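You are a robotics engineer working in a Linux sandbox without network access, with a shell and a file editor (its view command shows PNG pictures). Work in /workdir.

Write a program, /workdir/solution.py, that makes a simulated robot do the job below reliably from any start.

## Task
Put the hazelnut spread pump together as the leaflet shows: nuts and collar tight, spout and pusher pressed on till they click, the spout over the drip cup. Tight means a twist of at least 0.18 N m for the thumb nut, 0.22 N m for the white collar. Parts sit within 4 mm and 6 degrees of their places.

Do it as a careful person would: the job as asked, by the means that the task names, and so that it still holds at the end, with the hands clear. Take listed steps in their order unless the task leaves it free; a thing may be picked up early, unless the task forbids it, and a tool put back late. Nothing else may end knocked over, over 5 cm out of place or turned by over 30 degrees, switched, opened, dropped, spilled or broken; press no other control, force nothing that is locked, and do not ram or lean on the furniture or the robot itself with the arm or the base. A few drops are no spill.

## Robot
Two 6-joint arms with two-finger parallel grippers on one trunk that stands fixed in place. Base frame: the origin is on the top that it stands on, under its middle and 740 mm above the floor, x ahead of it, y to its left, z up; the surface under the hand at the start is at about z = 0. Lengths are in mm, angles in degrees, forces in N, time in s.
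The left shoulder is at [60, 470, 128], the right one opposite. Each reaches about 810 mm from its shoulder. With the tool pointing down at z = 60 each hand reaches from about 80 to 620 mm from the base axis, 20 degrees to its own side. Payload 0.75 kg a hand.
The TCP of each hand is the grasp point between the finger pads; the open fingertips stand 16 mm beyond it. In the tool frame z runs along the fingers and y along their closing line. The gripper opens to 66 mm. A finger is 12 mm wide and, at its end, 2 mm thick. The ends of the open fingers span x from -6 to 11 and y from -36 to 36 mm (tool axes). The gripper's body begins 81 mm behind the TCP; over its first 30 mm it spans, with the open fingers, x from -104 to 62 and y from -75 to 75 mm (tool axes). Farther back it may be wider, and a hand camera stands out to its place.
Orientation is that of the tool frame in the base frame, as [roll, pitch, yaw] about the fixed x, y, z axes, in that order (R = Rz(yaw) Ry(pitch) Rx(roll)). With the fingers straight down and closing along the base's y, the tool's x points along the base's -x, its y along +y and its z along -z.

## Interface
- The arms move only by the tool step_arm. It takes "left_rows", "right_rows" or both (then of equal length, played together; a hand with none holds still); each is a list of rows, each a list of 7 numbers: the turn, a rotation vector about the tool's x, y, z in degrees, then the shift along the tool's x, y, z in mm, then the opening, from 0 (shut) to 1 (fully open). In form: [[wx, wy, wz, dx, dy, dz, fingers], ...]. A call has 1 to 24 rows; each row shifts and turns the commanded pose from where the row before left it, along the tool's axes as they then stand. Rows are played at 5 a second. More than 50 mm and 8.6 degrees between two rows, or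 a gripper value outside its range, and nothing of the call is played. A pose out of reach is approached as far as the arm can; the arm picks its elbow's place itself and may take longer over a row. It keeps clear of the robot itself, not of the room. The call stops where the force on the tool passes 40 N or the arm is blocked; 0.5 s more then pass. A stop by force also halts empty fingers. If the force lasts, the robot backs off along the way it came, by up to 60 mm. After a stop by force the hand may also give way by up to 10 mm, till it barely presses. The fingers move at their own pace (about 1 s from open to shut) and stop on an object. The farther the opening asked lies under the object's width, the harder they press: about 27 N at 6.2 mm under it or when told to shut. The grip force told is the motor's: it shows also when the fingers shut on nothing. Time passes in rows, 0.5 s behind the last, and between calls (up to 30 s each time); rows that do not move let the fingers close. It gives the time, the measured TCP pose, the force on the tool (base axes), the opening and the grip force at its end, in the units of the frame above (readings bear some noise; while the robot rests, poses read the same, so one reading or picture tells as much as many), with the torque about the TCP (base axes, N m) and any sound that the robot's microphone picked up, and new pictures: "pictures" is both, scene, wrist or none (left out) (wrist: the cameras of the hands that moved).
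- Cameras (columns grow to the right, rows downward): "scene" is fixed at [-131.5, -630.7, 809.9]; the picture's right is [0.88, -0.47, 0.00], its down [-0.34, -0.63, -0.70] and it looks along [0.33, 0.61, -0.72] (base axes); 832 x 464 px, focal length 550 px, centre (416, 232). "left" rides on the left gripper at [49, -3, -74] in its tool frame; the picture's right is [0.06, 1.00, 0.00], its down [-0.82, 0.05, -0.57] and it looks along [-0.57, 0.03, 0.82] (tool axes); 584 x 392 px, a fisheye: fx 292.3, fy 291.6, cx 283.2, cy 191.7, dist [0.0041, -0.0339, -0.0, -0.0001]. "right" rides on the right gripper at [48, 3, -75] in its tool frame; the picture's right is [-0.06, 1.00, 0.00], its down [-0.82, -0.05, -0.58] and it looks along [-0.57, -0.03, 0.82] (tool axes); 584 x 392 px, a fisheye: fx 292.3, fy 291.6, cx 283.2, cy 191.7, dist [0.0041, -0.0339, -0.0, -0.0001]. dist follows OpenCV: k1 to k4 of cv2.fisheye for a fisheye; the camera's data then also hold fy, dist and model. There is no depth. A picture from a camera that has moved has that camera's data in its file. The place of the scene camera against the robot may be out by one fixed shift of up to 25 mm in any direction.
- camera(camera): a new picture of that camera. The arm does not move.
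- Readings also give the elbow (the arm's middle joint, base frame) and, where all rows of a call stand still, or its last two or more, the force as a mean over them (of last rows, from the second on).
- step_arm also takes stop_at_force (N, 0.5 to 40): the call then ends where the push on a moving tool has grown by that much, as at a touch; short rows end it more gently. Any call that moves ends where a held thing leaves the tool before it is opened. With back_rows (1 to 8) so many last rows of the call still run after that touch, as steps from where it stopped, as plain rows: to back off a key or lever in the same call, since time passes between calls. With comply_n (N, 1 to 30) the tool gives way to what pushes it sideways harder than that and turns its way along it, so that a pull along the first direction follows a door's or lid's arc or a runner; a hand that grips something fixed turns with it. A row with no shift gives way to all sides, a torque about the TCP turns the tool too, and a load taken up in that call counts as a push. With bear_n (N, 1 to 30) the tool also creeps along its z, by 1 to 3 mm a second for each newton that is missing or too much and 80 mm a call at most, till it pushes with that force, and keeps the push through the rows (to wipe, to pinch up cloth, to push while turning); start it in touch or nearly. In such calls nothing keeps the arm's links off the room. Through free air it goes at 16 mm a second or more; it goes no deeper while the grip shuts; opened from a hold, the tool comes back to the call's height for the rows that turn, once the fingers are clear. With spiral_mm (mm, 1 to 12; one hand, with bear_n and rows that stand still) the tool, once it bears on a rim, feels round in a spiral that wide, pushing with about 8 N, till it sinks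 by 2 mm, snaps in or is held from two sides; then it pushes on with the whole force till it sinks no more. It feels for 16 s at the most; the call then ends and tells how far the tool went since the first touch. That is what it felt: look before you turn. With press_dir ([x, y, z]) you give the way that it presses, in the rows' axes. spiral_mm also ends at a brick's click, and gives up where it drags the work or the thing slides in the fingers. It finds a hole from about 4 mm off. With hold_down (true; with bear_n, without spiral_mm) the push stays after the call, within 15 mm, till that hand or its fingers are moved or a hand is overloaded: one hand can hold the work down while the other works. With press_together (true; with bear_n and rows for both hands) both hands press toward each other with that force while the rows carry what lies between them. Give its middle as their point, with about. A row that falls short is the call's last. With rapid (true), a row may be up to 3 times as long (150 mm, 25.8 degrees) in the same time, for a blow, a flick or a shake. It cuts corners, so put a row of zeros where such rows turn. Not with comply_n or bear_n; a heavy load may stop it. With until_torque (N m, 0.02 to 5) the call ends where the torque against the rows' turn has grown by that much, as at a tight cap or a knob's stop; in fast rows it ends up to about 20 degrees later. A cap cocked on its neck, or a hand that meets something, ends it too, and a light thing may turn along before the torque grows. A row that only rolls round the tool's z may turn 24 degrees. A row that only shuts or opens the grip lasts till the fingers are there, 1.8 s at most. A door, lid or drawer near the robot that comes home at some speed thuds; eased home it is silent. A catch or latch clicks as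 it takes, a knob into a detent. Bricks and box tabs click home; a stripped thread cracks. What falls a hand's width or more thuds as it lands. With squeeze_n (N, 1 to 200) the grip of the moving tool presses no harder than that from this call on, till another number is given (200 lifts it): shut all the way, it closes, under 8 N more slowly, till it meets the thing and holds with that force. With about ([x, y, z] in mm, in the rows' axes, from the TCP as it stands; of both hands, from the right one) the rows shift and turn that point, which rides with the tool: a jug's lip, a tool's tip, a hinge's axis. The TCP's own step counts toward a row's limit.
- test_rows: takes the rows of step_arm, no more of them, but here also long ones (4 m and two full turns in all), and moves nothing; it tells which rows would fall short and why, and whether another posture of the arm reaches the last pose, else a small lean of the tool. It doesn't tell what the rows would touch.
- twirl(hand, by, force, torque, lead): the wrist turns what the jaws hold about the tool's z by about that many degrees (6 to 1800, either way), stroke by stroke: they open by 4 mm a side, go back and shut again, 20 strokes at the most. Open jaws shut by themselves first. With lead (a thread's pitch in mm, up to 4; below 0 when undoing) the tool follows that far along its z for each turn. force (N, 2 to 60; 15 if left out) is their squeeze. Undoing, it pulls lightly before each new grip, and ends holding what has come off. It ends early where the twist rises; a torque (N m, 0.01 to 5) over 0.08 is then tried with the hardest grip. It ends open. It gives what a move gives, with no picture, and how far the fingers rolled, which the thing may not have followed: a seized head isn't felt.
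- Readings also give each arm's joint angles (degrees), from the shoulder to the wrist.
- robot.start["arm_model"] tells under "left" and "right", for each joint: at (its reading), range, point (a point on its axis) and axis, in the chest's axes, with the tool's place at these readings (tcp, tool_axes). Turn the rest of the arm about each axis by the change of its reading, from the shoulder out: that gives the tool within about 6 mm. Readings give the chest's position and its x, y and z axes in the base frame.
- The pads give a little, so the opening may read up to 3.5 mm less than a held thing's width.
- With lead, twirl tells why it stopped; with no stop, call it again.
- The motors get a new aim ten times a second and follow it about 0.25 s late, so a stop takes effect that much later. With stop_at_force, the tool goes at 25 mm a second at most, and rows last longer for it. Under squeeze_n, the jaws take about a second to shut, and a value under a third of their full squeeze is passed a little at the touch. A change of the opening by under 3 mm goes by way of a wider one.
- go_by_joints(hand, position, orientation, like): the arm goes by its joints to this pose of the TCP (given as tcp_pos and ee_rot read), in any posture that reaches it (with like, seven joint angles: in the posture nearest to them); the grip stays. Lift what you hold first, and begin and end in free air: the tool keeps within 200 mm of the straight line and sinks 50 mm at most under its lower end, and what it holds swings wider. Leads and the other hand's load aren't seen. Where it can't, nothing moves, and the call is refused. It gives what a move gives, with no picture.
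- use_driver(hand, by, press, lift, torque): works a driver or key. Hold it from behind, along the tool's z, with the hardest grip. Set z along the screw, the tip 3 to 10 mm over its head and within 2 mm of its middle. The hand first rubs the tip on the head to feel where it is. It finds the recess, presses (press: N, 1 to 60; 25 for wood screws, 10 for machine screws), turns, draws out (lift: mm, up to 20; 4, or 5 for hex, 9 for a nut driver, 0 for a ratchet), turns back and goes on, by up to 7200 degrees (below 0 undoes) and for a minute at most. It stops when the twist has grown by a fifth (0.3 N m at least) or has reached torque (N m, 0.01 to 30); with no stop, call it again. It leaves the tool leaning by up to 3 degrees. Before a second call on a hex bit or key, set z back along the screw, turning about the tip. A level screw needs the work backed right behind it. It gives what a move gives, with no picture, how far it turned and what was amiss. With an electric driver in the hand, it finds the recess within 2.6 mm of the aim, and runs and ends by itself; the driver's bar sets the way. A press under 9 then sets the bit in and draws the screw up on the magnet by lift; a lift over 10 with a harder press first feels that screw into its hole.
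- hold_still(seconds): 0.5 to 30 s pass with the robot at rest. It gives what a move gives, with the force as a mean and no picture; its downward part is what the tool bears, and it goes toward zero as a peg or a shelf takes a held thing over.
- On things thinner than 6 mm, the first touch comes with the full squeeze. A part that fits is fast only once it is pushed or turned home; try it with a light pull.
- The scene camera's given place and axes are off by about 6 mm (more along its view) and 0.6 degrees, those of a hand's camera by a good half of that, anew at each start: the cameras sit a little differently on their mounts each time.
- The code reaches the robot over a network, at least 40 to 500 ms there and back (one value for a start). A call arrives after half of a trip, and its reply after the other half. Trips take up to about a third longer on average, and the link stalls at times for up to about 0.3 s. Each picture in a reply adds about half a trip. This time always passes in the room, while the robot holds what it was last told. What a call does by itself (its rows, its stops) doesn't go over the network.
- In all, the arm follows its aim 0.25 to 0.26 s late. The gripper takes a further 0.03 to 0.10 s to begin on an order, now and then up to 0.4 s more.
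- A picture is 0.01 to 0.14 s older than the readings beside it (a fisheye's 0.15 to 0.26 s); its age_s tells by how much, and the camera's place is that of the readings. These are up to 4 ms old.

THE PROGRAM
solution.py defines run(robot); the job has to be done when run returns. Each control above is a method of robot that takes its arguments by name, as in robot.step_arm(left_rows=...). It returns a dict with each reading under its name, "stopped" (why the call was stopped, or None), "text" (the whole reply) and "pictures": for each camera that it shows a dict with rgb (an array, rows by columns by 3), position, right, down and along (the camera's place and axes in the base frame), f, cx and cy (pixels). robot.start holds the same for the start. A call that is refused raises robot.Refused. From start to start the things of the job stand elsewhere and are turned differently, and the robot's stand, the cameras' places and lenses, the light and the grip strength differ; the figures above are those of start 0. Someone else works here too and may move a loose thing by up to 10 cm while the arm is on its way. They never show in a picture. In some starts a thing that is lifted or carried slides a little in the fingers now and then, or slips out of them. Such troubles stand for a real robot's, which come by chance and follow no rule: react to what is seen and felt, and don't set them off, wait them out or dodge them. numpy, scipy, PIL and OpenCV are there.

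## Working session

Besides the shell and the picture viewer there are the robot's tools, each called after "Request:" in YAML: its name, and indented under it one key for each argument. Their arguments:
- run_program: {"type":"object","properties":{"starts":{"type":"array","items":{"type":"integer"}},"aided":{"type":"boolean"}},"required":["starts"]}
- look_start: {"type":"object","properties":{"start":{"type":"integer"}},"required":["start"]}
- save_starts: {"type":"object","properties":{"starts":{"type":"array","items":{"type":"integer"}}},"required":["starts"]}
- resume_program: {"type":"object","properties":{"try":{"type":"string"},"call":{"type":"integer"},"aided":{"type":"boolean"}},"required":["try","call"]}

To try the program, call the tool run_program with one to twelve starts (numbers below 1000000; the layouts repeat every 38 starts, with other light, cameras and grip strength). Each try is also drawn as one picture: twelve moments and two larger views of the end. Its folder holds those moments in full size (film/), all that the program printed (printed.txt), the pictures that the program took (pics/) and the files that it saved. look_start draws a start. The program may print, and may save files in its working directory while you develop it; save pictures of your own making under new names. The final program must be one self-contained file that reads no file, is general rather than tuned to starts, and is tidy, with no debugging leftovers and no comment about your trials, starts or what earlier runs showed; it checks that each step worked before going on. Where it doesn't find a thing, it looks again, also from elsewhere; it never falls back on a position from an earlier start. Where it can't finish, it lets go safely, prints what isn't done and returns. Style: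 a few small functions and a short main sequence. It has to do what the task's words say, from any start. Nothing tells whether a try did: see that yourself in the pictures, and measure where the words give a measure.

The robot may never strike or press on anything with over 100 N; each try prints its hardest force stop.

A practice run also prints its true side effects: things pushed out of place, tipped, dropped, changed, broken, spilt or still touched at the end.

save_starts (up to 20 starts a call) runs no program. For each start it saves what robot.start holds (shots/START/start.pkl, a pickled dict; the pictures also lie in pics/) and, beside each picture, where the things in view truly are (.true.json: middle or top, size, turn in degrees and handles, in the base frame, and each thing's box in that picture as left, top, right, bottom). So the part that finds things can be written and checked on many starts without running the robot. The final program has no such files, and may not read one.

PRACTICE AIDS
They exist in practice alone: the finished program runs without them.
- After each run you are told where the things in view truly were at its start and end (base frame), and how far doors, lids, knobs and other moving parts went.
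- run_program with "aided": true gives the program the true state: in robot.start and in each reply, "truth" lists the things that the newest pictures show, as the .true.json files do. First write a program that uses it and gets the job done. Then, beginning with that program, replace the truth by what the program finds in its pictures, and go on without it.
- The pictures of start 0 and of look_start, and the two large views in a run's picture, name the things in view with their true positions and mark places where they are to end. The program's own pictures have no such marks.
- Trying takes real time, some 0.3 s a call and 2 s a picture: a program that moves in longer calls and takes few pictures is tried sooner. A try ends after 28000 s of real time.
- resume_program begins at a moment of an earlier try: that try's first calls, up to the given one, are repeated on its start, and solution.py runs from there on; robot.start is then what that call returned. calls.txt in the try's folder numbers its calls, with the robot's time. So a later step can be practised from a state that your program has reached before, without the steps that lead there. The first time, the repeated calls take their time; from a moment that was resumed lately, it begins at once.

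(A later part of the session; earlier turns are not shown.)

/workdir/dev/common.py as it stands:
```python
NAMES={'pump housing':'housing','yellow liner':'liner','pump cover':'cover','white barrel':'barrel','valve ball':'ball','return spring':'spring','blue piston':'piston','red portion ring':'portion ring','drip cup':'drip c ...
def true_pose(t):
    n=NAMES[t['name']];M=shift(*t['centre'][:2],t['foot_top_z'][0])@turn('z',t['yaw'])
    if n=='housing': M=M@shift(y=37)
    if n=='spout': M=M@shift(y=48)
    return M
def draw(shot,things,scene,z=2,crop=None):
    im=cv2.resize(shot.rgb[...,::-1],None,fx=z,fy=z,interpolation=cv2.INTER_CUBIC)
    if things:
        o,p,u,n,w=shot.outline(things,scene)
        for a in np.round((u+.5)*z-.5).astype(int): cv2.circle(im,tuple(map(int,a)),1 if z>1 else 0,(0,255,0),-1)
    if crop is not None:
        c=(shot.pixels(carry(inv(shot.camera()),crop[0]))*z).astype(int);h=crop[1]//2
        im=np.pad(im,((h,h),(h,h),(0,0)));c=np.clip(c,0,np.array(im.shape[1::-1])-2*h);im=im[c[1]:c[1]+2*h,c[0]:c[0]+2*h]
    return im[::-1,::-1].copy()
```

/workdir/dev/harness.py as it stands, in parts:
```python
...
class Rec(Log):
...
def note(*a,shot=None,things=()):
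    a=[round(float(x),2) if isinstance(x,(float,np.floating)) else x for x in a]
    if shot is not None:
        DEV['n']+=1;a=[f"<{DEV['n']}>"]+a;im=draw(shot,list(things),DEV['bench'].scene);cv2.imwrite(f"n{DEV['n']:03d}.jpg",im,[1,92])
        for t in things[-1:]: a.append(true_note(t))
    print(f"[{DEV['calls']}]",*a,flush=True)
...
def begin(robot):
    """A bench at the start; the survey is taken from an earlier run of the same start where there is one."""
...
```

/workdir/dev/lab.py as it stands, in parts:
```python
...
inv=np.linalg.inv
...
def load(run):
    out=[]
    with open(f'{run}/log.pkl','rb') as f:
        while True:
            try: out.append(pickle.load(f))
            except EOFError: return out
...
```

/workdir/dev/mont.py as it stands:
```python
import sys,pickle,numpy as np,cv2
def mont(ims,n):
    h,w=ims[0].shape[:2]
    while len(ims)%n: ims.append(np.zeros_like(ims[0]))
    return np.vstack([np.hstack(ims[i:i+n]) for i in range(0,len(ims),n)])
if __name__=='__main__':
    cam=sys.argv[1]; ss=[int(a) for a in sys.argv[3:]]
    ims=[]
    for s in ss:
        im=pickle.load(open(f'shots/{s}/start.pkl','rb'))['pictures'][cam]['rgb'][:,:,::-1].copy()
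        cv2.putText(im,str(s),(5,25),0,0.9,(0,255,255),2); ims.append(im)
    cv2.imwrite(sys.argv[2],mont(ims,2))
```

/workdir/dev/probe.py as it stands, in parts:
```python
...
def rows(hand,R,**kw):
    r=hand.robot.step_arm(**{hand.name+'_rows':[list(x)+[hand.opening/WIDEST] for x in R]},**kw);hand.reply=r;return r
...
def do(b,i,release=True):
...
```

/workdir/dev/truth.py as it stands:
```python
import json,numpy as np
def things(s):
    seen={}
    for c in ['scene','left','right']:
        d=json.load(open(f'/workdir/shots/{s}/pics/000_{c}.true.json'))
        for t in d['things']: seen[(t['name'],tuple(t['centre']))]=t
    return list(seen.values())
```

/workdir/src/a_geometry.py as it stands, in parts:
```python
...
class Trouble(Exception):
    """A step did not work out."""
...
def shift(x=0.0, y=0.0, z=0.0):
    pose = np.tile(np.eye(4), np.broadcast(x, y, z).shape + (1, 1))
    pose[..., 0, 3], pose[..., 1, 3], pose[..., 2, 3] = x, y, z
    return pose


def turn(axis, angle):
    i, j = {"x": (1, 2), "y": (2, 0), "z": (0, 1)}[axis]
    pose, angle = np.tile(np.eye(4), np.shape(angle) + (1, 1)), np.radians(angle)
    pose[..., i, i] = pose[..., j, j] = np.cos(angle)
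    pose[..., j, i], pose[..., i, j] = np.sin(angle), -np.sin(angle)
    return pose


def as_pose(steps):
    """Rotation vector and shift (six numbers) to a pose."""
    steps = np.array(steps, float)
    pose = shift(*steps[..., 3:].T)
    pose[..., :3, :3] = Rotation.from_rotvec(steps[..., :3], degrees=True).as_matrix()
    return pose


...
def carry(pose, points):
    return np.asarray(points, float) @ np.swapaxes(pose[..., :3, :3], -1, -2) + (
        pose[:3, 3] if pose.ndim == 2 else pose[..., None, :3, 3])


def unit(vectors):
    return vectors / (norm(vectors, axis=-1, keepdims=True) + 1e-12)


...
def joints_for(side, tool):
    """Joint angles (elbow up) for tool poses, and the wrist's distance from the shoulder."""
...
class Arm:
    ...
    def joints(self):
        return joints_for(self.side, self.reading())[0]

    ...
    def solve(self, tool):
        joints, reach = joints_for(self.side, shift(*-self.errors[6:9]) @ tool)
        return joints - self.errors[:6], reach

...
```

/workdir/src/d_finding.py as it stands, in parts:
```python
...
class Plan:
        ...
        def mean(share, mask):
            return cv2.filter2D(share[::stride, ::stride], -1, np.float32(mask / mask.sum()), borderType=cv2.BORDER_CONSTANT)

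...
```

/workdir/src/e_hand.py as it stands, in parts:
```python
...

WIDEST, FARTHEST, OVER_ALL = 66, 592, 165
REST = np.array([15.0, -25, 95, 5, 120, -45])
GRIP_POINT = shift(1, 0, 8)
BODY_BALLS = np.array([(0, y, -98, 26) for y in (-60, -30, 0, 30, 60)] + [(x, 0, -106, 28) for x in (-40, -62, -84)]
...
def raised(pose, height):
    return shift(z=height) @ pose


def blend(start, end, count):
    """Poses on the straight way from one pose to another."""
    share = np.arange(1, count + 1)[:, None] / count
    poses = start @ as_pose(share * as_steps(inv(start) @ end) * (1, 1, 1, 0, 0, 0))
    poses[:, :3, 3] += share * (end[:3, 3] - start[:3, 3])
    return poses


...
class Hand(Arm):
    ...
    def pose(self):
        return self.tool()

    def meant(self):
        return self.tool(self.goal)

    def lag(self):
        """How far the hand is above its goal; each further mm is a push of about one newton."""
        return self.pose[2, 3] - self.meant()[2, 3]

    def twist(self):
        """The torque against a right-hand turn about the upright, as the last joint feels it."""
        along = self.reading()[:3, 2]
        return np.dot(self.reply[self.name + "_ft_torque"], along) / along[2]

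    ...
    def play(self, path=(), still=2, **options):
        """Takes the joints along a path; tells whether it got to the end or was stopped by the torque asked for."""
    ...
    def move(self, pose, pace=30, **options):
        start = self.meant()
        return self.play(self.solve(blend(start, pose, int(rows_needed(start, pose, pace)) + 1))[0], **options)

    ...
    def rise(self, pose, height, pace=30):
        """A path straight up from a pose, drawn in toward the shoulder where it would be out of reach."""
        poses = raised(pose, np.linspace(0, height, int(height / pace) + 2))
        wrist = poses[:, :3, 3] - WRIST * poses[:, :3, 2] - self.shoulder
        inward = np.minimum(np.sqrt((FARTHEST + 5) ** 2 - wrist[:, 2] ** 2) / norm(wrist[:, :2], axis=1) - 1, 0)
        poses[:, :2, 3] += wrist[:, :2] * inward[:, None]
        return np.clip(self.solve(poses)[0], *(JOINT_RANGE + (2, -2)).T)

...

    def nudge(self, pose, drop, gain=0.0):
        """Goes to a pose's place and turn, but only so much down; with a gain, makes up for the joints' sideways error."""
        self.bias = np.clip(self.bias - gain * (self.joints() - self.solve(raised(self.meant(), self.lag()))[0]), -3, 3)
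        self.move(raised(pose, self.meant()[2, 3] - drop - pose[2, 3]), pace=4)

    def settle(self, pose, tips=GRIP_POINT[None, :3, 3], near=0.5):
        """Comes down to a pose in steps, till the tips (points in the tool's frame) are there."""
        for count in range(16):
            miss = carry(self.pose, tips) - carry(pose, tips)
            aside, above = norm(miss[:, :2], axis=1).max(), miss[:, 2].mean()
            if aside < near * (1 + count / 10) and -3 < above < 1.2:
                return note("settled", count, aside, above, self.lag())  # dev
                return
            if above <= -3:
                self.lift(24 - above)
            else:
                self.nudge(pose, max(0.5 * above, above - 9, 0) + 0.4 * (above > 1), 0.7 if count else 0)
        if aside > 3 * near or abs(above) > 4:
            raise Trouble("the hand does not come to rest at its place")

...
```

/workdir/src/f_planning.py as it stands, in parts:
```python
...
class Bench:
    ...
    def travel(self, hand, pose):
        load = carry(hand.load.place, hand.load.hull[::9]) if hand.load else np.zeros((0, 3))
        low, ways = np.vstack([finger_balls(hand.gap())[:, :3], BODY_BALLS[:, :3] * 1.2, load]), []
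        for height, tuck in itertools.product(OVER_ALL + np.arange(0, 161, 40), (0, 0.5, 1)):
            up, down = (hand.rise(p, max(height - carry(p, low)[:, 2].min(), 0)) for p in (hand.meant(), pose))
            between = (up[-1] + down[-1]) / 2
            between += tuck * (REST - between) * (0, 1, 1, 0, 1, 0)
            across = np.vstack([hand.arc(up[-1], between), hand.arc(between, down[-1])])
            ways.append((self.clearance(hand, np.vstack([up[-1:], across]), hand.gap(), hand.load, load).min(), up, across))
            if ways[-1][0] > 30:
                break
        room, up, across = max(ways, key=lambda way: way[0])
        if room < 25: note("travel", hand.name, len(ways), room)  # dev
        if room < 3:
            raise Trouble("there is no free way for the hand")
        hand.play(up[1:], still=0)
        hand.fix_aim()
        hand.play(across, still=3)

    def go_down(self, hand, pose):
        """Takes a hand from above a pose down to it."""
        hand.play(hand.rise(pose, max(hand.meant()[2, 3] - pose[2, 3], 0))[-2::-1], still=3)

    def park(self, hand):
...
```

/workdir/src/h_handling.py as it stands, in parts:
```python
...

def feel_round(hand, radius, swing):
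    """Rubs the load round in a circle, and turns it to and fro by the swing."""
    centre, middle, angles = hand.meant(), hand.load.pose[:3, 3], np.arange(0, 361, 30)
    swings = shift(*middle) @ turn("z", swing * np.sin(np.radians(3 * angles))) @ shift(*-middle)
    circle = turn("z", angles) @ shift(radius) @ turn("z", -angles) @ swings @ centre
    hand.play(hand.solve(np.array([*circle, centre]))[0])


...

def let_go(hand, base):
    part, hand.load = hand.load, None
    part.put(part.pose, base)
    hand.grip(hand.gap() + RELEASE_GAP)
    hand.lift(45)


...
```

```bash
cd /workdir/dev; cat > t_lag.py <<'E'
from env import *
import sys
def rd(r,h):
    P=shift(*r[h+'_tcp_pos']);P[:3,:3]=Rotation.from_euler('xyz',r[h+'_ee_rot'],degrees=True).as_matrix();return P
def lags(run,h):
    L=load(run);side=SIDES[h];aim=None;prev=None
    for i,(n,kw,r) in enumerate(L):
        if 'time' not in r: continue
        if aim is None: aim=rd(r,h)
        if n=='go_by_joints' and kw['hand']==h:
            aim=shift(*kw['position']);aim[:3,:3]=Rotation.from_euler('xyz',kw['orientation'],degrees=True).as_matrix()
        elif n=='step_arm':
            for row in kw.get(h+'_rows',[]): aim=aim@as_pose(row[:6])
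        if r.get('stopped'): aim=rd(r,h)
        q=joints_for(side,rd(r,h))[0];qa=joints_for(side,aim)[0]
        yield i,n,kw,r,q,qa,aim
if __name__=='__main__':
    a,b=int(sys.argv[2]),int(sys.argv[3]);h=sys.argv[4];prev=None
    for i,n,kw,r,q,qa,aim in lags('/workdir/runs/'+sys.argv[1],h):
        if a<=i<=b and prev is not None:
            print(i,r[h+'_tcp_pos'][2],'dq',np.round(q-prev,1)[[1,2,4]],'q-aim',q-qa,'dz %.1f'%(r[h+'_tcp_pos'][2]-aim[2,3]),'F',r.get(h+'_mean force',r[h+'_ft_force']))
        prev=q
E
OMP_NUM_THREADS=1 python3 t_lag.py 026_start0 26 106 left
```

```text
27 173.6 dq [ -8.  -15.4  23.2] q-aim [-0.09  1.96  0.54  0.   -0.38 -0.43] dz -12.7 F [1.2, -2.0, -6.6]
28 176.2 dq [-0.4 -0.2  0.4] q-aim [-0.12  1.39  0.68  0.02 -0.3  -0.18] dz -10.6 F [1.7, 0.3, -5.0]
29 178.7 dq [ 37.9 -49.1   9.8] q-aim [ 0.1   0.63  0.44  0.13 -0.06  0.2 ] dz -7.8 F [-4.84, 10.02, -3.83]
30 52.8 dq [  4.6  17.1 -22.5] q-aim [ 0.11  0.37 -0.07 -0.16 -0.1   0.08] dz -2.7 F [0.83, -2.47, 3.2]
32 42.6 dq [ 0.4  1.4 -2.6] q-aim [-0.01  0.54 -0.43  0.15  0.44 -0.16] dz -2.6 F [1.32, -2.49, 3.46]
33 38.9 dq [ 0.2  0.4 -0.7] q-aim [-0.02  0.6  -0.81  0.27  1.05 -0.27] dz -1.3 F [0.98, -2.34, 3.87]
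34 35.6 dq [ 0.1  0.6 -1.2] q-aim [-0.02  0.59 -0.74  0.16  0.78 -0.42] dz -1.6 F [1.18, -2.44, 3.73]
35 32.1 dq [ 0.   0.7 -0.8] q-aim [-0.01  0.52 -0.18  0.11  0.15 -0.22] dz -3.6 F [1.19, -3.03, 3.59]
36 31.6 dq [-0.   0.1 -0.1] q-aim [-0.04  0.35  0.23  0.18 -0.16 -0.21] dz -4.1 F [1.33, -3.2, 2.85]
37 30.1 dq [ 0.2 -0.1  0.1] q-aim [-0.05  0.37  0.51 -0.03 -0.31 -0.15] dz -5.6 F [-3.89, 8.19, 0.4]
38 37.8 dq [-0.  -1.7  4.1] q-aim [-0.02  2.41  0.94  0.02 -0.4  -0.16] dz -25.3 F [-1.06, 1.52, -6.13]
39 38.9 dq [-0.  -0.1 -1.6] q-aim [0.03 2.48 0.06 0.04 0.49 0.  ] dz -21.8 F [2.88, -6.39, -2.53]
40 37.2 dq [-0.2  0.7 -0.8] q-aim [ 0.06  2.37 -0.06  0.03  0.47  0.15] dz -20.2 F [5.15, -12.34, -1.65]
41 36.2 dq [ 0.   0.2 -0.4] q-aim [ 0.05  2.28 -0.19  0.01  0.37  0.28] dz -18.8 F [4.69, -11.31, -1.04]
42 35.2 dq [-0.1  0.4 -0.4] q-aim [ 0.02  2.09 -0.02  0.04  0.27  0.26] dz -18.0 F [4.35, -11.09, -0.47]
43 35.4 dq [-0.   0.1 -0.4] q-aim [-0.01  1.86  0.08  0.05  0.09 -0.3 ] dz -16.5 F [3.85, -9.26, -0.68]
44 35.5 dq [-0.  -0.   0.1] q-aim [-0.05  1.65  0.15 -0.02  0.22 -0.36] dz -15.0 F [0.76, -0.93, -2.36]
45 35.5 dq [-0.   0.  -0.3] q-aim [-0.07  1.41  0.27  0.03  0.   -0.24] dz -13.6 F [3.9, -7.14, 0.06]
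46 35.5 dq [-0.   0.   0.2] q-aim [-0.11  1.18  0.39  0.21  0.05 -0.21] dz -12.2 F [-0.65, 1.39, -1.42]
47 35.7 dq [ 0.  -0.1  0. ] q-aim [-0.15  0.95  0.45  0.35  0.09 -0.18] dz -10.6 F [-1.73, 3.63, -1.17]
48 35.8 dq [-0.  -0.  -0.1] q-aim [-0.02  0.72  0.44 -0.16  0.15  0.31] dz -8.5 F [-0.87, 3.16, 0.29]
49 35.1 dq [ 0.1 -0.1 -0.1] q-aim [ 0.04  0.63  0.34 -0.18  0.15  0.18] dz -7.2 F [-1.78, 4.08, 0.97]
50 34.7 dq [ 0.1 -0.   0.1] q-aim [ 0.1   0.51  0.22 -0.34  0.32  0.28] dz -5.6 F [-2.27, 5.34, 1.7]
51 34.5 dq [-0.   0.1 -0.5] q-aim [ 0.13  0.31  0.22 -0.41 -0.02  0.31] dz -3.8 F [0.42, -1.44, 3.35]
52 33.1 dq [ 0.2 -0.1  0.1] q-aim [ 0.14  0.33  0.08 -0.12  0.03  0.12] dz -3.3 F [-0.35, 0.68, 2.05]
53 32.2 dq [-0.   0.3 -0.2] q-aim [ 0.18  0.13  0.21 -0.02 -0.1   0.08] dz -2.2 F [0.56, -2.87, 3.36]
54 28.5 dq [ 0.5 -0.1  0.3] q-aim [0.22 0.41 0.07 0.01 0.2  0.05] dz -3.9 F [-4.05, 6.46, 1.14]
55 28.4 dq [ 0.  0. -0.] q-aim [ 0.22  0.25 -0.06  0.01  0.48 -0.05] dz -2.0 F [-2.15, 2.58, 3.87]
56 27.4 dq [ 0.1 -0.  -0.2] q-aim [ 0.2   0.2  -0.19  0.05  0.56 -0.07] dz -1.0 F [-1.98, 2.35, 5.29]
57 26.9 dq [ 0.   0.1 -0.2] q-aim [ 0.22  0.06 -0.25 -0.02  0.63 -0.01] dz 0.5 F [-2.68, 3.65, 7.21]
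59 26.6 dq [ 0.1 -0.1 -0.4] q-aim [-0.13  0.17 -0.34 -0.08  0.26 -0.11] dz 0.2 F [-1.54, 4.16, 5.87]
60 48.5 dq [-1. -3.  7.] q-aim [ 0.05  2.55  0.2  -0.15  0.31 -0.21] dz -22.9 F [0.19, 0.3, -5.4]
62 154.4 dq [ -4.2 -14.   18.1] q-aim [ 0.31  2.32  1.25 -0.2  -0.57  0.32] dz -26.7 F [0.7, 0.6, -5.5]
63 157.7 dq [-0.  -0.6  1.1] q-aim [ 0.19  2.35  0.67 -0.13 -0.05  0.27] dz -23.8 F [-1.3, 2.2, -5.9]
64 186.7 dq [  6.4 -16.1   8.6] q-aim [ 0.11  0.08  1.35 -0.08 -0.55 -0.06] dz -8.0 F [-8.92, 13.35, -6.12]
65 186.8 dq [ 0.1 -0.1  0.1] q-aim [ 0.1   0.13  1.24 -0.08 -0.5   0.03] dz -7.9 F [-9.13, 12.71, -5.82]
66 186.6 dq [ 5.4 -9.3  4.3] q-aim [ 0.12 -0.19  1.84 -0.15 -0.58  0.27] dz -8.0 F [-10.87, 13.86, -6.38]
68 172.6 dq [-7.4 15.4 -6.6] q-aim [-0.14  2.34  0.25  0.07  0.3  -0.13] dz -22.1 F [9.05, -14.35, 4.26]
70 172.7 dq [-0.4  0.6 -0.7] q-aim [-0.13  1.98  0.83  0.07 -0.38 -0.12] dz -22.0 F [9.06, -14.7, 4.11]
71 172.9 dq [-0. -0.  0.] q-aim [-0.12  1.97  0.8   0.08 -0.34 -0.21] dz -21.8 F [4.9, -6.0, 0.4]
72 167.9 dq [-22.1  34.1 -12.8] q-aim [ 0.29  2.17 -0.34 -0.08  0.13 -0.21] dz -13.5 F [7.42, -7.98, 2.15]
74 129.7 dq [ 0.   7.6 -9. ] q-aim [ 0.02  0.25  0.13 -0.22  0.2   0.02] dz -2.5 F [1.77, -2.81, 3.26]
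76 97.2 dq [ 2.   4.  -6.3] q-aim [ 0.12 -0.    0.23 -0.36  0.03  0.43] dz -1.2 F [1.7, -0.82, 4.17]
77 92.6 dq [ 0.3  0.6 -1.2] q-aim [ 0.17 -0.22  0.38 -0.27 -0.03  0.67] dz -0.4 F [1.42, -1.59, 4.1]
78 89.0 dq [ 0.5 -0.   0. ] q-aim [ 0.24 -0.05  0.21 -0.35  0.44  0.59] dz -0.8 F [-0.29, -0.5, 3.29]
79 88.0 dq [ 0.1  0.1 -0.5] q-aim [ 0.23  0.01  0.05 -0.14  0.51  0.41] dz -0.5 F [0.7, -1.65, 3.92]
81 87.2 dq [ 0.1  0.  -0.1] q-aim [ 0.17  0.11  0.08 -0.13  0.38  0.35] dz -1.3 F [1.05, -1.92, 5.03]
82 119.1 dq [-1.1 -5.2  8.6] q-aim [ 0.2   2.3   0.65  0.03 -0.03 -0.11] dz -19.5 F [-0.9, 0.09, -6.89]
84 233.5 dq [ -2.  -19.5  21.3] q-aim [ 0.19  2.25  0.74 -0.11 -0.26  0.06] dz -19.9 F [-0.9, 1.2, -6.2]
85 237.5 dq [-0.4 -0.2  0.3] q-aim [ 0.06  1.97  0.39 -0.02 -0.37 -0.14] dz -15.9 F [5.8, -6.0, -0.1]
86 246.1 dq [ 31.  -50.3  19.6] q-aim [-0.21  0.34  0.85 -0.09 -0.01  0.51] dz -7.4 F [-10.24, 15.18, -10.18]
87 169.5 dq [ -2.6  19.7 -15.3] q-aim [-0.01  3.42 -0.88  0.04  0.39  0.46] dz -26.4 F [11.34, -16.15, 3.49]
89 215.0 dq [ 0.5 -9.7  7.9] q-aim [ 0.06  1.86 -0.91 -0.1   0.65 -0.01] dz -12.3 F [-7.77, 12.07, -8.16]
90 175.1 dq [ -3.1  13.2 -10.6] q-aim [ 0.04  2.96 -0.41 -0.09  0.35  0.61] dz -24.7 F [10.71, -15.85, 3.72]
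91 182.5 dq [-1.1  0.4 -0.4] q-aim [ 0.04  2.86  0.01 -0.04  0.29  0.28] dz -26.0 F [7.67, -11.44, 1.23]
92 180.6 dq [-0.1  0.6 -0.6] q-aim [-0.01  2.88 -0.43  0.1   0.53  0.15] dz -23.9 F [10.44, -15.6, 3.72]
93 176.9 dq [-0.2  1.  -0.7] q-aim [-0.01  2.8  -0.19  0.15  0.46  0.04] dz -24.4 F [9.18, -13.99, 3.02]
94 175.4 dq [-0.   0.3 -0.3] q-aim [-0.03  2.81 -0.15  0.22  0.42 -0.2 ] dz -24.7 F [10.34, -15.22, 3.33]
95 173.1 dq [-0.3  0.9 -0.7] q-aim [-0.07  2.57  0.3  -0.03  0.13 -0.34] dz -24.9 F [10.25, -14.66, 3.18]
96 172.3 dq [-0.   0.2 -0.3] q-aim [-0.02  2.51  0.16 -0.13  0.22  0.11] dz -23.7 F [9.62, -13.77, 3.37]
97 169.3 dq [-0.1  0.7 -0.7] q-aim [-0.03  2.39  0.57 -0.16 -0.19  0.04] dz -24.7 F [9.57, -13.88, 3.15]
98 166.5 dq [-0.   0.5 -0.5] q-aim [ 0.01  2.42  0.66 -0.22 -0.23  0.1 ] dz -25.5 F [10.63, -14.87, 2.86]
99 166.1 dq [-0.1  0.3 -0.4] q-aim [ 0.03  2.35  0.49 -0.2  -0.22  0.14] dz -23.9 F [9.78, -13.57, 3.18]
100 165.5 dq [-0.   0.2 -0.1] q-aim [ 0.06  2.34  0.24 -0.21  0.04  0.2 ] dz -22.5 F [9.56, -13.42, 3.16]
101 162.9 dq [ 0.   0.4 -0.3] q-aim [ 0.03  2.4   0.24 -0.16  0.12  0.08] dz -23.1 F [9.14, -13.86, 3.24]
102 162.8 dq [-0.2  0.3 -0.5] q-aim [ 0.05  2.25  0.15 -0.18 -0.    0.13] dz -21.2 F [8.47, -12.39, 2.92]
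103 164.0 dq [-0.1 -0.   0.1] q-aim [ 0.01  2.14  0.11 -0.11  0.07 -0.11] dz -20.0 F [2.45, -4.24, -1.6]
104 165.8 dq [-0.2 -0.  -0.1] q-aim [ 0.04  1.96  0.08 -0.18  0.01 -0.07] dz -18.2 F [6.65, -10.21, 3.12]
105 169.1 dq [-0.3 -0.1  0.2] q-aim [ 0.04  1.66 -0.03 -0.16  0.2  -0.05] dz -14.9 F [6.51, -9.09, 3.45]
106 171.1 dq [-0.2 -0.   0. ] q-aim [-0.2   1.45 -0.06 -0.12  0.21 -0.28] dz -12.9 F [5.56, -7.44, 3.58]
```

```bash
cd /workdir/dev; cat > t_lag2.py <<'E'
from t_lag import *
for s,run in SURVEYS.items():
    for h in SIDES:
        prev=None;rows=[]
        for i,n,kw,r,q,qa,aim in lags(run,h):
            if prev is not None and abs(q-prev).max()>3 and n=='step_arm': rows.append(np.r_[q-prev,q-qa])
            prev=q
        R=np.array(rows);print(s,h[0],*[f"j{i}: {np.median(R[R[:,i]>4,6+i]):5.2f}/{np.median(R[R[:,i]<-4,6+i]):5.2f}" for i in range(6)],'| j1 range',np.round(R[R[:,1]>4,7].max(),1),np.round(R[R[:,1]<-4,7].min(),1))
E
OMP_NUM_THREADS=1 python3 t_lag2.py
```

```text
0 l j0: -0.44/-0.30 j1: -0.65/ 0.61 j2: -0.26/ 1.13 j3: -0.15/ 0.50 j4: -0.19/ 0.17 j5: -0.79/-0.02 | j1 range -0.2 0.2
0 r j0: -0.50/-0.96 j1: -0.61/ 0.65 j2: -0.20/ 0.01 j3:  0.18/ 0.53 j4: -0.20/ 0.24 j5:  0.04/-0.23 | j1 range -0.3 0.3
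1 l j0: -0.19/-0.52 j1: -0.67/ 0.56 j2: -0.14/ 0.60 j3:  0.27/ 0.54 j4: -0.19/-0.02 j5: -0.15/ 0.05 | j1 range -0.5 0.4
1 r j0: -0.32/-0.57 j1: -0.67/ 0.42 j2: -0.40/ 0.28 j3:  0.09/ 0.47 j4: -0.12/ 0.15 j5: -0.29/-0.30 | j1 range -0.2 -0.3
6 l j0: -0.19/-0.28 j1: -0.78/ 0.80 j2: -0.36/ 0.12 j3:  0.13/ 0.47 j4: -0.27/ 0.05 j5: -0.18/ 0.03 | j1 range -0.6 0.6
6 r j0: -0.29/-0.50 j1: -0.53/ 0.28 j2: -0.12/ 0.48 j3: -0.07/ 0.63 j4: -0.24/ 0.10 j5: -0.02/-0.23 | j1 range -0.2 -0.0
8 l j0: -0.27/-0.60 j1: -0.69/ 0.57 j2:  0.01/ 0.52 j3:  0.09/ 0.65 j4: -0.24/ 0.04 j5:  0.05/-0.26 | j1 range 0.2 0.3
8 r j0: -0.21/-0.42 j1: -0.84/ 0.54 j2: -0.18/ 0.66 j3:  0.17/ 0.43 j4: -0.33/ 0.20 j5: -0.57/-0.13 | j1 range -0.5 0.4
19 l j0:  0.71/ 0.59 j1: -0.26/ 1.01 j2: -0.15/ 0.20 j3: -0.86/-0.39 j4: -0.07/ 0.31 j5:  0.29/ 0.28 | j1 range -0.1 0.5
19 r j0:  0.74/ 0.39 j1: -0.34/ 0.96 j2: -0.55/-0.06 j3: -0.83/-0.20 j4: -0.03/ 0.68 j5:  0.35/ 0.64 | j1 range 0.5 0.3
27 l j0: -0.25/-0.38 j1: -0.76/ 0.49 j2:  0.04/ 0.75 j3:  0.17/ 0.49 j4: -0.42/-0.02 j5: -0.38/-0.24 | j1 range -0.6 0.2
27 r j0: -0.13/-0.30 j1: -0.67/ 0.72 j2: -0.32/ 0.49 j3:  0.01/ 0.48 j4: -0.18/ 0.20 j5:  0.03/-0.07 | j1 range -0.5 0.4
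36 l j0: -0.26/-0.35 j1: -0.66/ 0.48 j2: -0.00/ 0.38 j3:  0.16/ 0.52 j4: -0.37/ 0.04 j5: -0.02/-0.22 | j1 range -0.5 0.4
36 r j0: -0.41/-0.42 j1: -0.62/ 0.52 j2: -0.25/ 0.66 j3:  0.11/ 0.56 j4: -0.20/ 0.16 j5: -0.07/-0.12 | j1 range -0.4 0.4
2 l j0: -0.50/-1.04 j1: -1.33/ 0.14 j2: -0.14/ 1.20 j3: -0.04/ 0.75 j4: -0.42/ 0.08 j5: -0.52/-0.28 | j1 range -0.8 -0.1
2 r j0: -0.31/-0.49 j1: -0.52/ 0.76 j2: -0.18/ 0.21 j3: -0.06/ 0.44 j4: -0.23/ 0.05 j5: -0.11/ 0.25 | j1 range -0.2 0.1
3 l j0: -0.42/-0.78 j1: -0.98/ 0.62 j2: -0.37/ 0.99 j3: -0.10/ 0.55 j4: -0.32/ 0.01 j5: -0.03/-0.03 | j1 range -0.8 0.2
3 r j0: -0.25/-0.36 j1: -0.69/ 0.75 j2: -0.44/ 0.61 j3: -0.23/ 0.45 j4: -0.28/ 0.26 j5: -0.00/ 0.03 | j1 range -0.5 0.3
10 l j0:  0.08/-0.14 j1: -0.48/ 1.05 j2: -0.38/ 0.12 j3: -0.28/ 0.21 j4: -0.30/ 0.22 j5: -0.05/ 0.30 | j1 range 0.2 0.3
10 r j0: -0.25/-0.78 j1: -0.99/ 0.28 j2: -0.01/ 0.87 j3: -0.13/ 0.75 j4: -0.45/ 0.18 j5: -0.34/-0.03 | j1 range -0.5 0.0
29 l j0: -0.10/-0.61 j1: -0.77/ 0.56 j2: -0.16/ 0.83 j3:  0.03/ 0.50 j4: -0.45/-0.07 j5: -0.32/ 0.18 | j1 range -0.6 0.2
29 r j0: -0.58/-0.82 j1: -0.56/ 0.23 j2: -0.10/ 0.50 j3: -0.04/ 0.73 j4: -0.39/ 0.03 j5: -0.61/-0.06 | j1 range -0.3 0.1
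37 l j0: -0.89/-1.42 j1: -0.70/ 0.28 j2:  0.06/ 0.89 j3:  0.01/ 0.90 j4: -0.78/-0.10 j5: -0.44/-0.21 | j1 range -0.5 -0.2
37 r j0: -0.23/-0.21 j1: -0.59/ 0.77 j2: -0.18/ 0.54 j3: -0.18/ 0.54 j4: -0.24/ 0.10 j5: -0.38/ 0.00 | j1 range 0.1 0.4
```

```bash
cd /workdir; python3 - <<'E'
import re
def sub(f,a,b):
    s=open(f).read();assert s.count(a)==1,(f,a,s.count(a));open(f,'w').write(s.replace(a,b))
sub('src/f_planning.py','''        """Takes a hand from above a pose down to it."""
        hand.play(hand.rise(pose, max(hand.meant()[2, 3] - pose[2, 3], 0))[-2::-1], still=3)
''','''        """Takes a hand from above a pose down to it, in two stages, as it may hang well below its goal."""
        for last in (False, True):
            end = raised(pose, -hand.lag() if last else SAG)
            if (drop := hand.meant()[2, 3] - end[2, 3]) > 3:
                hand.play(hand.rise(end, drop)[-2::-1], still=3)
''')
sub('src/f_planning.py','if ways[-1][0] > 30:','if ways[-1][0] > SAG + 12:')
sub('src/e_hand.py','WIDEST, FARTHEST, OVER_ALL = 66, 592, 165','WIDEST, FARTHEST, OVER_ALL, SAG = 66, 592, 170, 26')
sub('src/e_hand.py','''    def twist(self):''','''    def push(self):
        """How hard the hand bears down, beyond the joints' friction."""
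        return self.reply.get(self.name + "_mean force", self.reply[self.name + "_ft_force"])[2] - 3.5

    def twist(self):''')
sub('src/e_hand.py','''    def nudge(self, pose, drop, gain=0.0):
        """Goes to a pose's place and turn, but only so much down; with a gain, makes up for the joints' sideways error."""
        self.bias = np.clip(self.bias - gain * (self.joints() - self.solve(raised(self.meant(), self.lag()))[0]), -3, 3)
        self.move(raised(pose, self.meant()[2, 3] - drop - pose[2, 3]), pace=4)
''','''    def nudge(self, pose, drop, gain=0.0, tip=GRIP_POINT[:3, 3]):
        """Goes to a pose's place and turn, but only so much down. With a gain, it makes up for the sideways error
        of the tip; as the large joints stick, the wrist alone does that for the last mm."""
        level = raised(self.meant(), self.lag())
        off = (carry(self.pose, WRIST_POINT) - carry(level, WRIST_POINT)) * (1, 1, 0)
        level = swung(level, tip, WRIST_POINT, unit(off) * min(norm(off), 2.5))
        self.bias = np.clip(self.bias - gain * (self.joints() - self.solve(level)[0]), -3, 3)
        self.move(raised(pose, self.meant()[2, 3] - drop - pose[2, 3]), pace=4)
''')
sub('src/e_hand.py','''def blend(start, end, count):''','''def swung(pose, pivot, point, way):
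    """A pose turned about a pivot so that a point (both in its own frame) goes a short way."""
    pivot, point = carry(pose, [pivot, point])
    arm = point - pivot
    return shift(*pivot) @ as_pose([*np.degrees(np.cross(arm, way) / (arm @ arm)), 0, 0, 0]) @ shift(*-pivot) @ pose


def blend(start, end, count):''')
sub('src/e_hand.py','GRIP_POINT = shift(1, 0, 8)','GRIP_POINT, WRIST_POINT = shift(1, 0, 8), (0, 0, -WRIST)')
sub('src/e_hand.py','for count in range(16):','for count in range(24):')
sub('src/e_hand.py','0.7 if count else 0)','0.7 if count else 0, tips.mean(0))')
s=open('src/h_handling.py').read()
a=s.index('def feel_round');b=s.index('def let_go')
s=s[:a]+'''def feel_round(hand, tip, radius, swing):
    """Rubs the tip of the load round in a circle, from the wrist, and turns it to and fro by the swing."""
    centre, middle, poses = hand.meant(), carry(hand.meant(), tip), []
    for angle in range(0, 391, 30):
        about = shift(*middle) @ turn("z", swing * np.sin(np.radians(3 * angle))) @ shift(*-middle)
        poses.append(swung(about @ centre, WRIST_POINT, tip, radius * turn("z", angle)[:3, 0]))
    hand.play(hand.solve(np.array([*poses, centre]))[0], still=3)


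def lower(hand, target, entry, end):
    """Lowers the load, which enters at one height over the target and rests at another; it feels for the way in."""
    part = hand.load
    tool, tips = target @ inv(part.place), carry(part.place @ np.array(STUDS if part.name == "cover" else [np.eye(4)]), [(0, 0, 0)])[:, 0]
    hand.settle(raised(tool, entry + 5), tips)
    radii = [2, 3, 4, 5]
    while (height := part.pose[2, 3] - target[2, 3]) > end - 3:
        note("    lower", height, "push", hand.push(), hand.lag(), (carry(hand.pose, tips) - carry(tool, tips))[:, :2].ravel(), hand.reply[hand.name + "_ft_force"])  # dev
        if hand.push() < 3 and hand.lag() < 12:
            drop = 2 if height > entry - 4 or height < end + 8 or hand.push() > 1.5 else 5
            hand.nudge(tool, drop, 0.5 * (height > entry + 2), tips.mean(0))
        elif height < end + 3:
            return
        elif radii:
            feel_round(hand, tips.mean(0), radii.pop(0), 1.5 * (len(tips) > 1))
            if part.pose[2, 3] - target[2, 3] < height - 2:
                tool = raised(hand.pose, tool[2, 3] - hand.pose[2, 3])
        else:
            raise Trouble(f"the {part.name} does not go in")


'''+s[b:]
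open('src/h_handling.py','w').write(s)
E
cat > solution.py <<'E'
exec(open('/workdir/dev/harness.py').read())
exec(open('/workdir/dev/probe.py').read())
def run(robot):
    robot=Rec(robot);b=begin(robot)
    for i in range(9): do(b,i)
E
```

```text
(no output)
```

Request:
run_program:
  starts: [0]
  aided: true

```text
start 0: the program crashed; ended at 1285 s after 684 calls; force stops 0; side effects: sp barrel is still touched; picture: runs/027_start0/film.png
truly, at the start (base frame, mm): pump housing middle [352.0, 30.0, 64.0], turned -84.0 degrees; yellow liner middle [389.0, 216.0, 47.0], turned 101.0 degrees; pump cover middle [110.0, 141.0, 12.0], turned 17.0 degrees; white barrel middle [154.0, 4.0, 61.0], turned -124.0 degrees; valve ball middle [326.0, -314.0, 35.0], turned -96.0 degrees; return spring middle [254.0, -417.0, 35.0], turned 163.0 degrees; blue piston middle [153.0, -173.0, 46.0], turned 83.0 degrees; red portion ring middle [-21.0, -202.0, 8.0], turned -115.0 degrees; drip cup middle [341.0, 355.0, 9.0], turned 121.0 degrees; thumb nut middle [211.0, 311.0, 8.0], turned -92.0 degrees; thumb nut middle [125.0, 263.0, 8.0], turned -43.0 degrees; white collar middle [159.0, -344.0, 14.0], turned 118.0 degrees; steel spout middle [531.0, -95.0, 18.0], turned 166.0 degrees; brown pusher middle [165.0, -243.0, 11.0], turned -156.0 degrees; draining block middle [336.0, -221.0, 14.0], turned -96.0 degrees; pump leaflet middle [589.0, 315.0, 133.0], turned -90.0 degrees
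truly, at the end (base frame, mm): pump housing middle [350.0, 28.0, 64.0], turned -87.0 degrees; yellow liner middle [386.0, 29.0, 60.0], turned 70.0 degrees; pump cover middle [388.0, 29.0, 119.0], turned 93.0 degrees; white barrel middle [153.0, 7.0, 91.0], turned -124.0 degrees; valve ball middle [326.0, -314.0, 35.0], turned -96.0 degrees; return spring middle [254.0, -417.0, 35.0], turned 163.0 degrees; blue piston middle [153.0, -173.0, 46.0], turned 83.0 degrees; red portion ring middle [-21.0, -202.0, 8.0], turned -115.0 degrees; drip cup middle [286.0, 24.0, 16.0], turned 94.0 degrees; thumb nut middle [391.0, -42.0, 121.0], turned -172.0 degrees; thumb nut middle [383.0, 102.0, 121.0], turned -86.0 degrees; white collar middle [159.0, -344.0, 14.0], turned 118.0 degrees; steel spout middle [531.0, -95.0, 18.0], turned 166.0 degrees; brown pusher middle [165.0, -243.0, 11.0], turned -156.0 degrees; draining block middle [336.0, -221.0, 14.0], turned -96.0 degrees
0.07 [-0.3 -0.6 -0.6] [-0.6, -0.9, 0.0] 27.0
[634] settled 0 0.14 -0.61 -11.23
[638]   stroke 8 240 False 0.05 [-0.  -0.7 -1.1] [-6.7, 6.4, -1.9] 25.8
[643] <73>   pump 0.61 [-0.  -0.   0.1  0.2  0.1 -0.1] | rel: mine [-72.1  -0.1 121.2] tilt 0.1 true [-72.2  -0.2 121. ] tilt 0 yaw 101.0 z [113.0, 129.0]
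[643] settled 0 0.25 0.22 -10.95
[646]   stroke 9 85 True -0.14 [ 0.6 -0.6 -0.2] [2.8, -3.5, 2.8] 27.0
[651] <74>   pump 0.65 [ 0.1  0.  -0.   0.   0.4 -0.1] | rel: mine [-72.1   0.  121.1] tilt 0.1 true [-72.2  -0.2 121. ] tilt 0 yaw 16.0 z [113.0, 129.0]
[655] settled 4 0.31 0.27 -4.07
[660]   tighten [0.0, 0.1, 0.17, 0.21, 0.33] 0.05 25.8
[663] <75>   pump 0.62 [ 0.  -0.   0.1  0.2  0.2 -0.1] | rel: mine [-72.3  -0.1 121.2] tilt 0.0 true [-72.2  -0.2 121. ] tilt 0 yaw 1.0 z [113.0, 129.0]
saved step4.pkl at call 663
[663] == barrel 1.9 left (array([79.2, 10.3, 99.6, -4.3, 48.3,  3.3]), np.float64(434.1850072000248)) (array([52.8, 23.6, 75.4,  0.2, 59.3, -7.2]), np.float64(513.1695014972586)) lean 24.0
[670] <76>   pump 0.67 [ 0.1 -0.  -0.3  1.4  0.2  0. ] | rel: mine [-72.   0. 121.] tilt 0.1 true [-72.2  -0.2 121. ] tilt 0 yaw 1.0 z [113.0, 129.0]
[670] <77>   pump 0.67 [ 0.1 -0.  -0.3  1.4  0.2  0. ] | rel: mine [-72.   0. 121.] tilt 0.1 true [-72.2  -0.2 121. ] tilt 0 yaw 1.0 z [113.0, 129.0]
[674] <78>   on table 0.53 [ 0.  -1.6 -0. ] | mine-true [ 1.2 -2.8  0. ] tilt 0.0/0
[675] <79>   on table 0.54 [ 0.1 -0.  -0. ] | mine-true [ 1.2 -2.8  0. ] tilt 0.0/0
[680] settled 5 0.18 0.48 -2.5
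[681] <80>   on table 0.51 [ 0.   0.7 -0. ] | mine-true [ 1.3 -2.2 -0. ] tilt 0.0/0
[684] <81>   load 0.53 39.7 [ 0.1 -0.  -0.1 -1.  -0.1  1. ] | mine-true [ 2.3 -2.2 -0.9] tilt 2.6/2
Traceback (most recent call last):
  File "solution.py", line 5, in run
    for i in range(9): do(b,i)
                       ~~^^^^^
  File "<string>", line 49, in do
  File "/workdir/src/i_job.py", line 31, in fetch
    take(bench, hand, part, grip)
    ~~~~^^^^^^^^^^^^^^^^^^^^^^^^^
  File "/workdir/src/h_handling.py", line 18, in take
    check_load(bench, hand)
    ~~~~~~~~~~^^^^^^^^^^^^^
  File "/workdir/src/g_looking.py", line 86, in check_load
    raise Trouble(f"the {part.name} does not sit in the fingers")
<run_path>.Trouble: the barrel does not sit in the fingers
```

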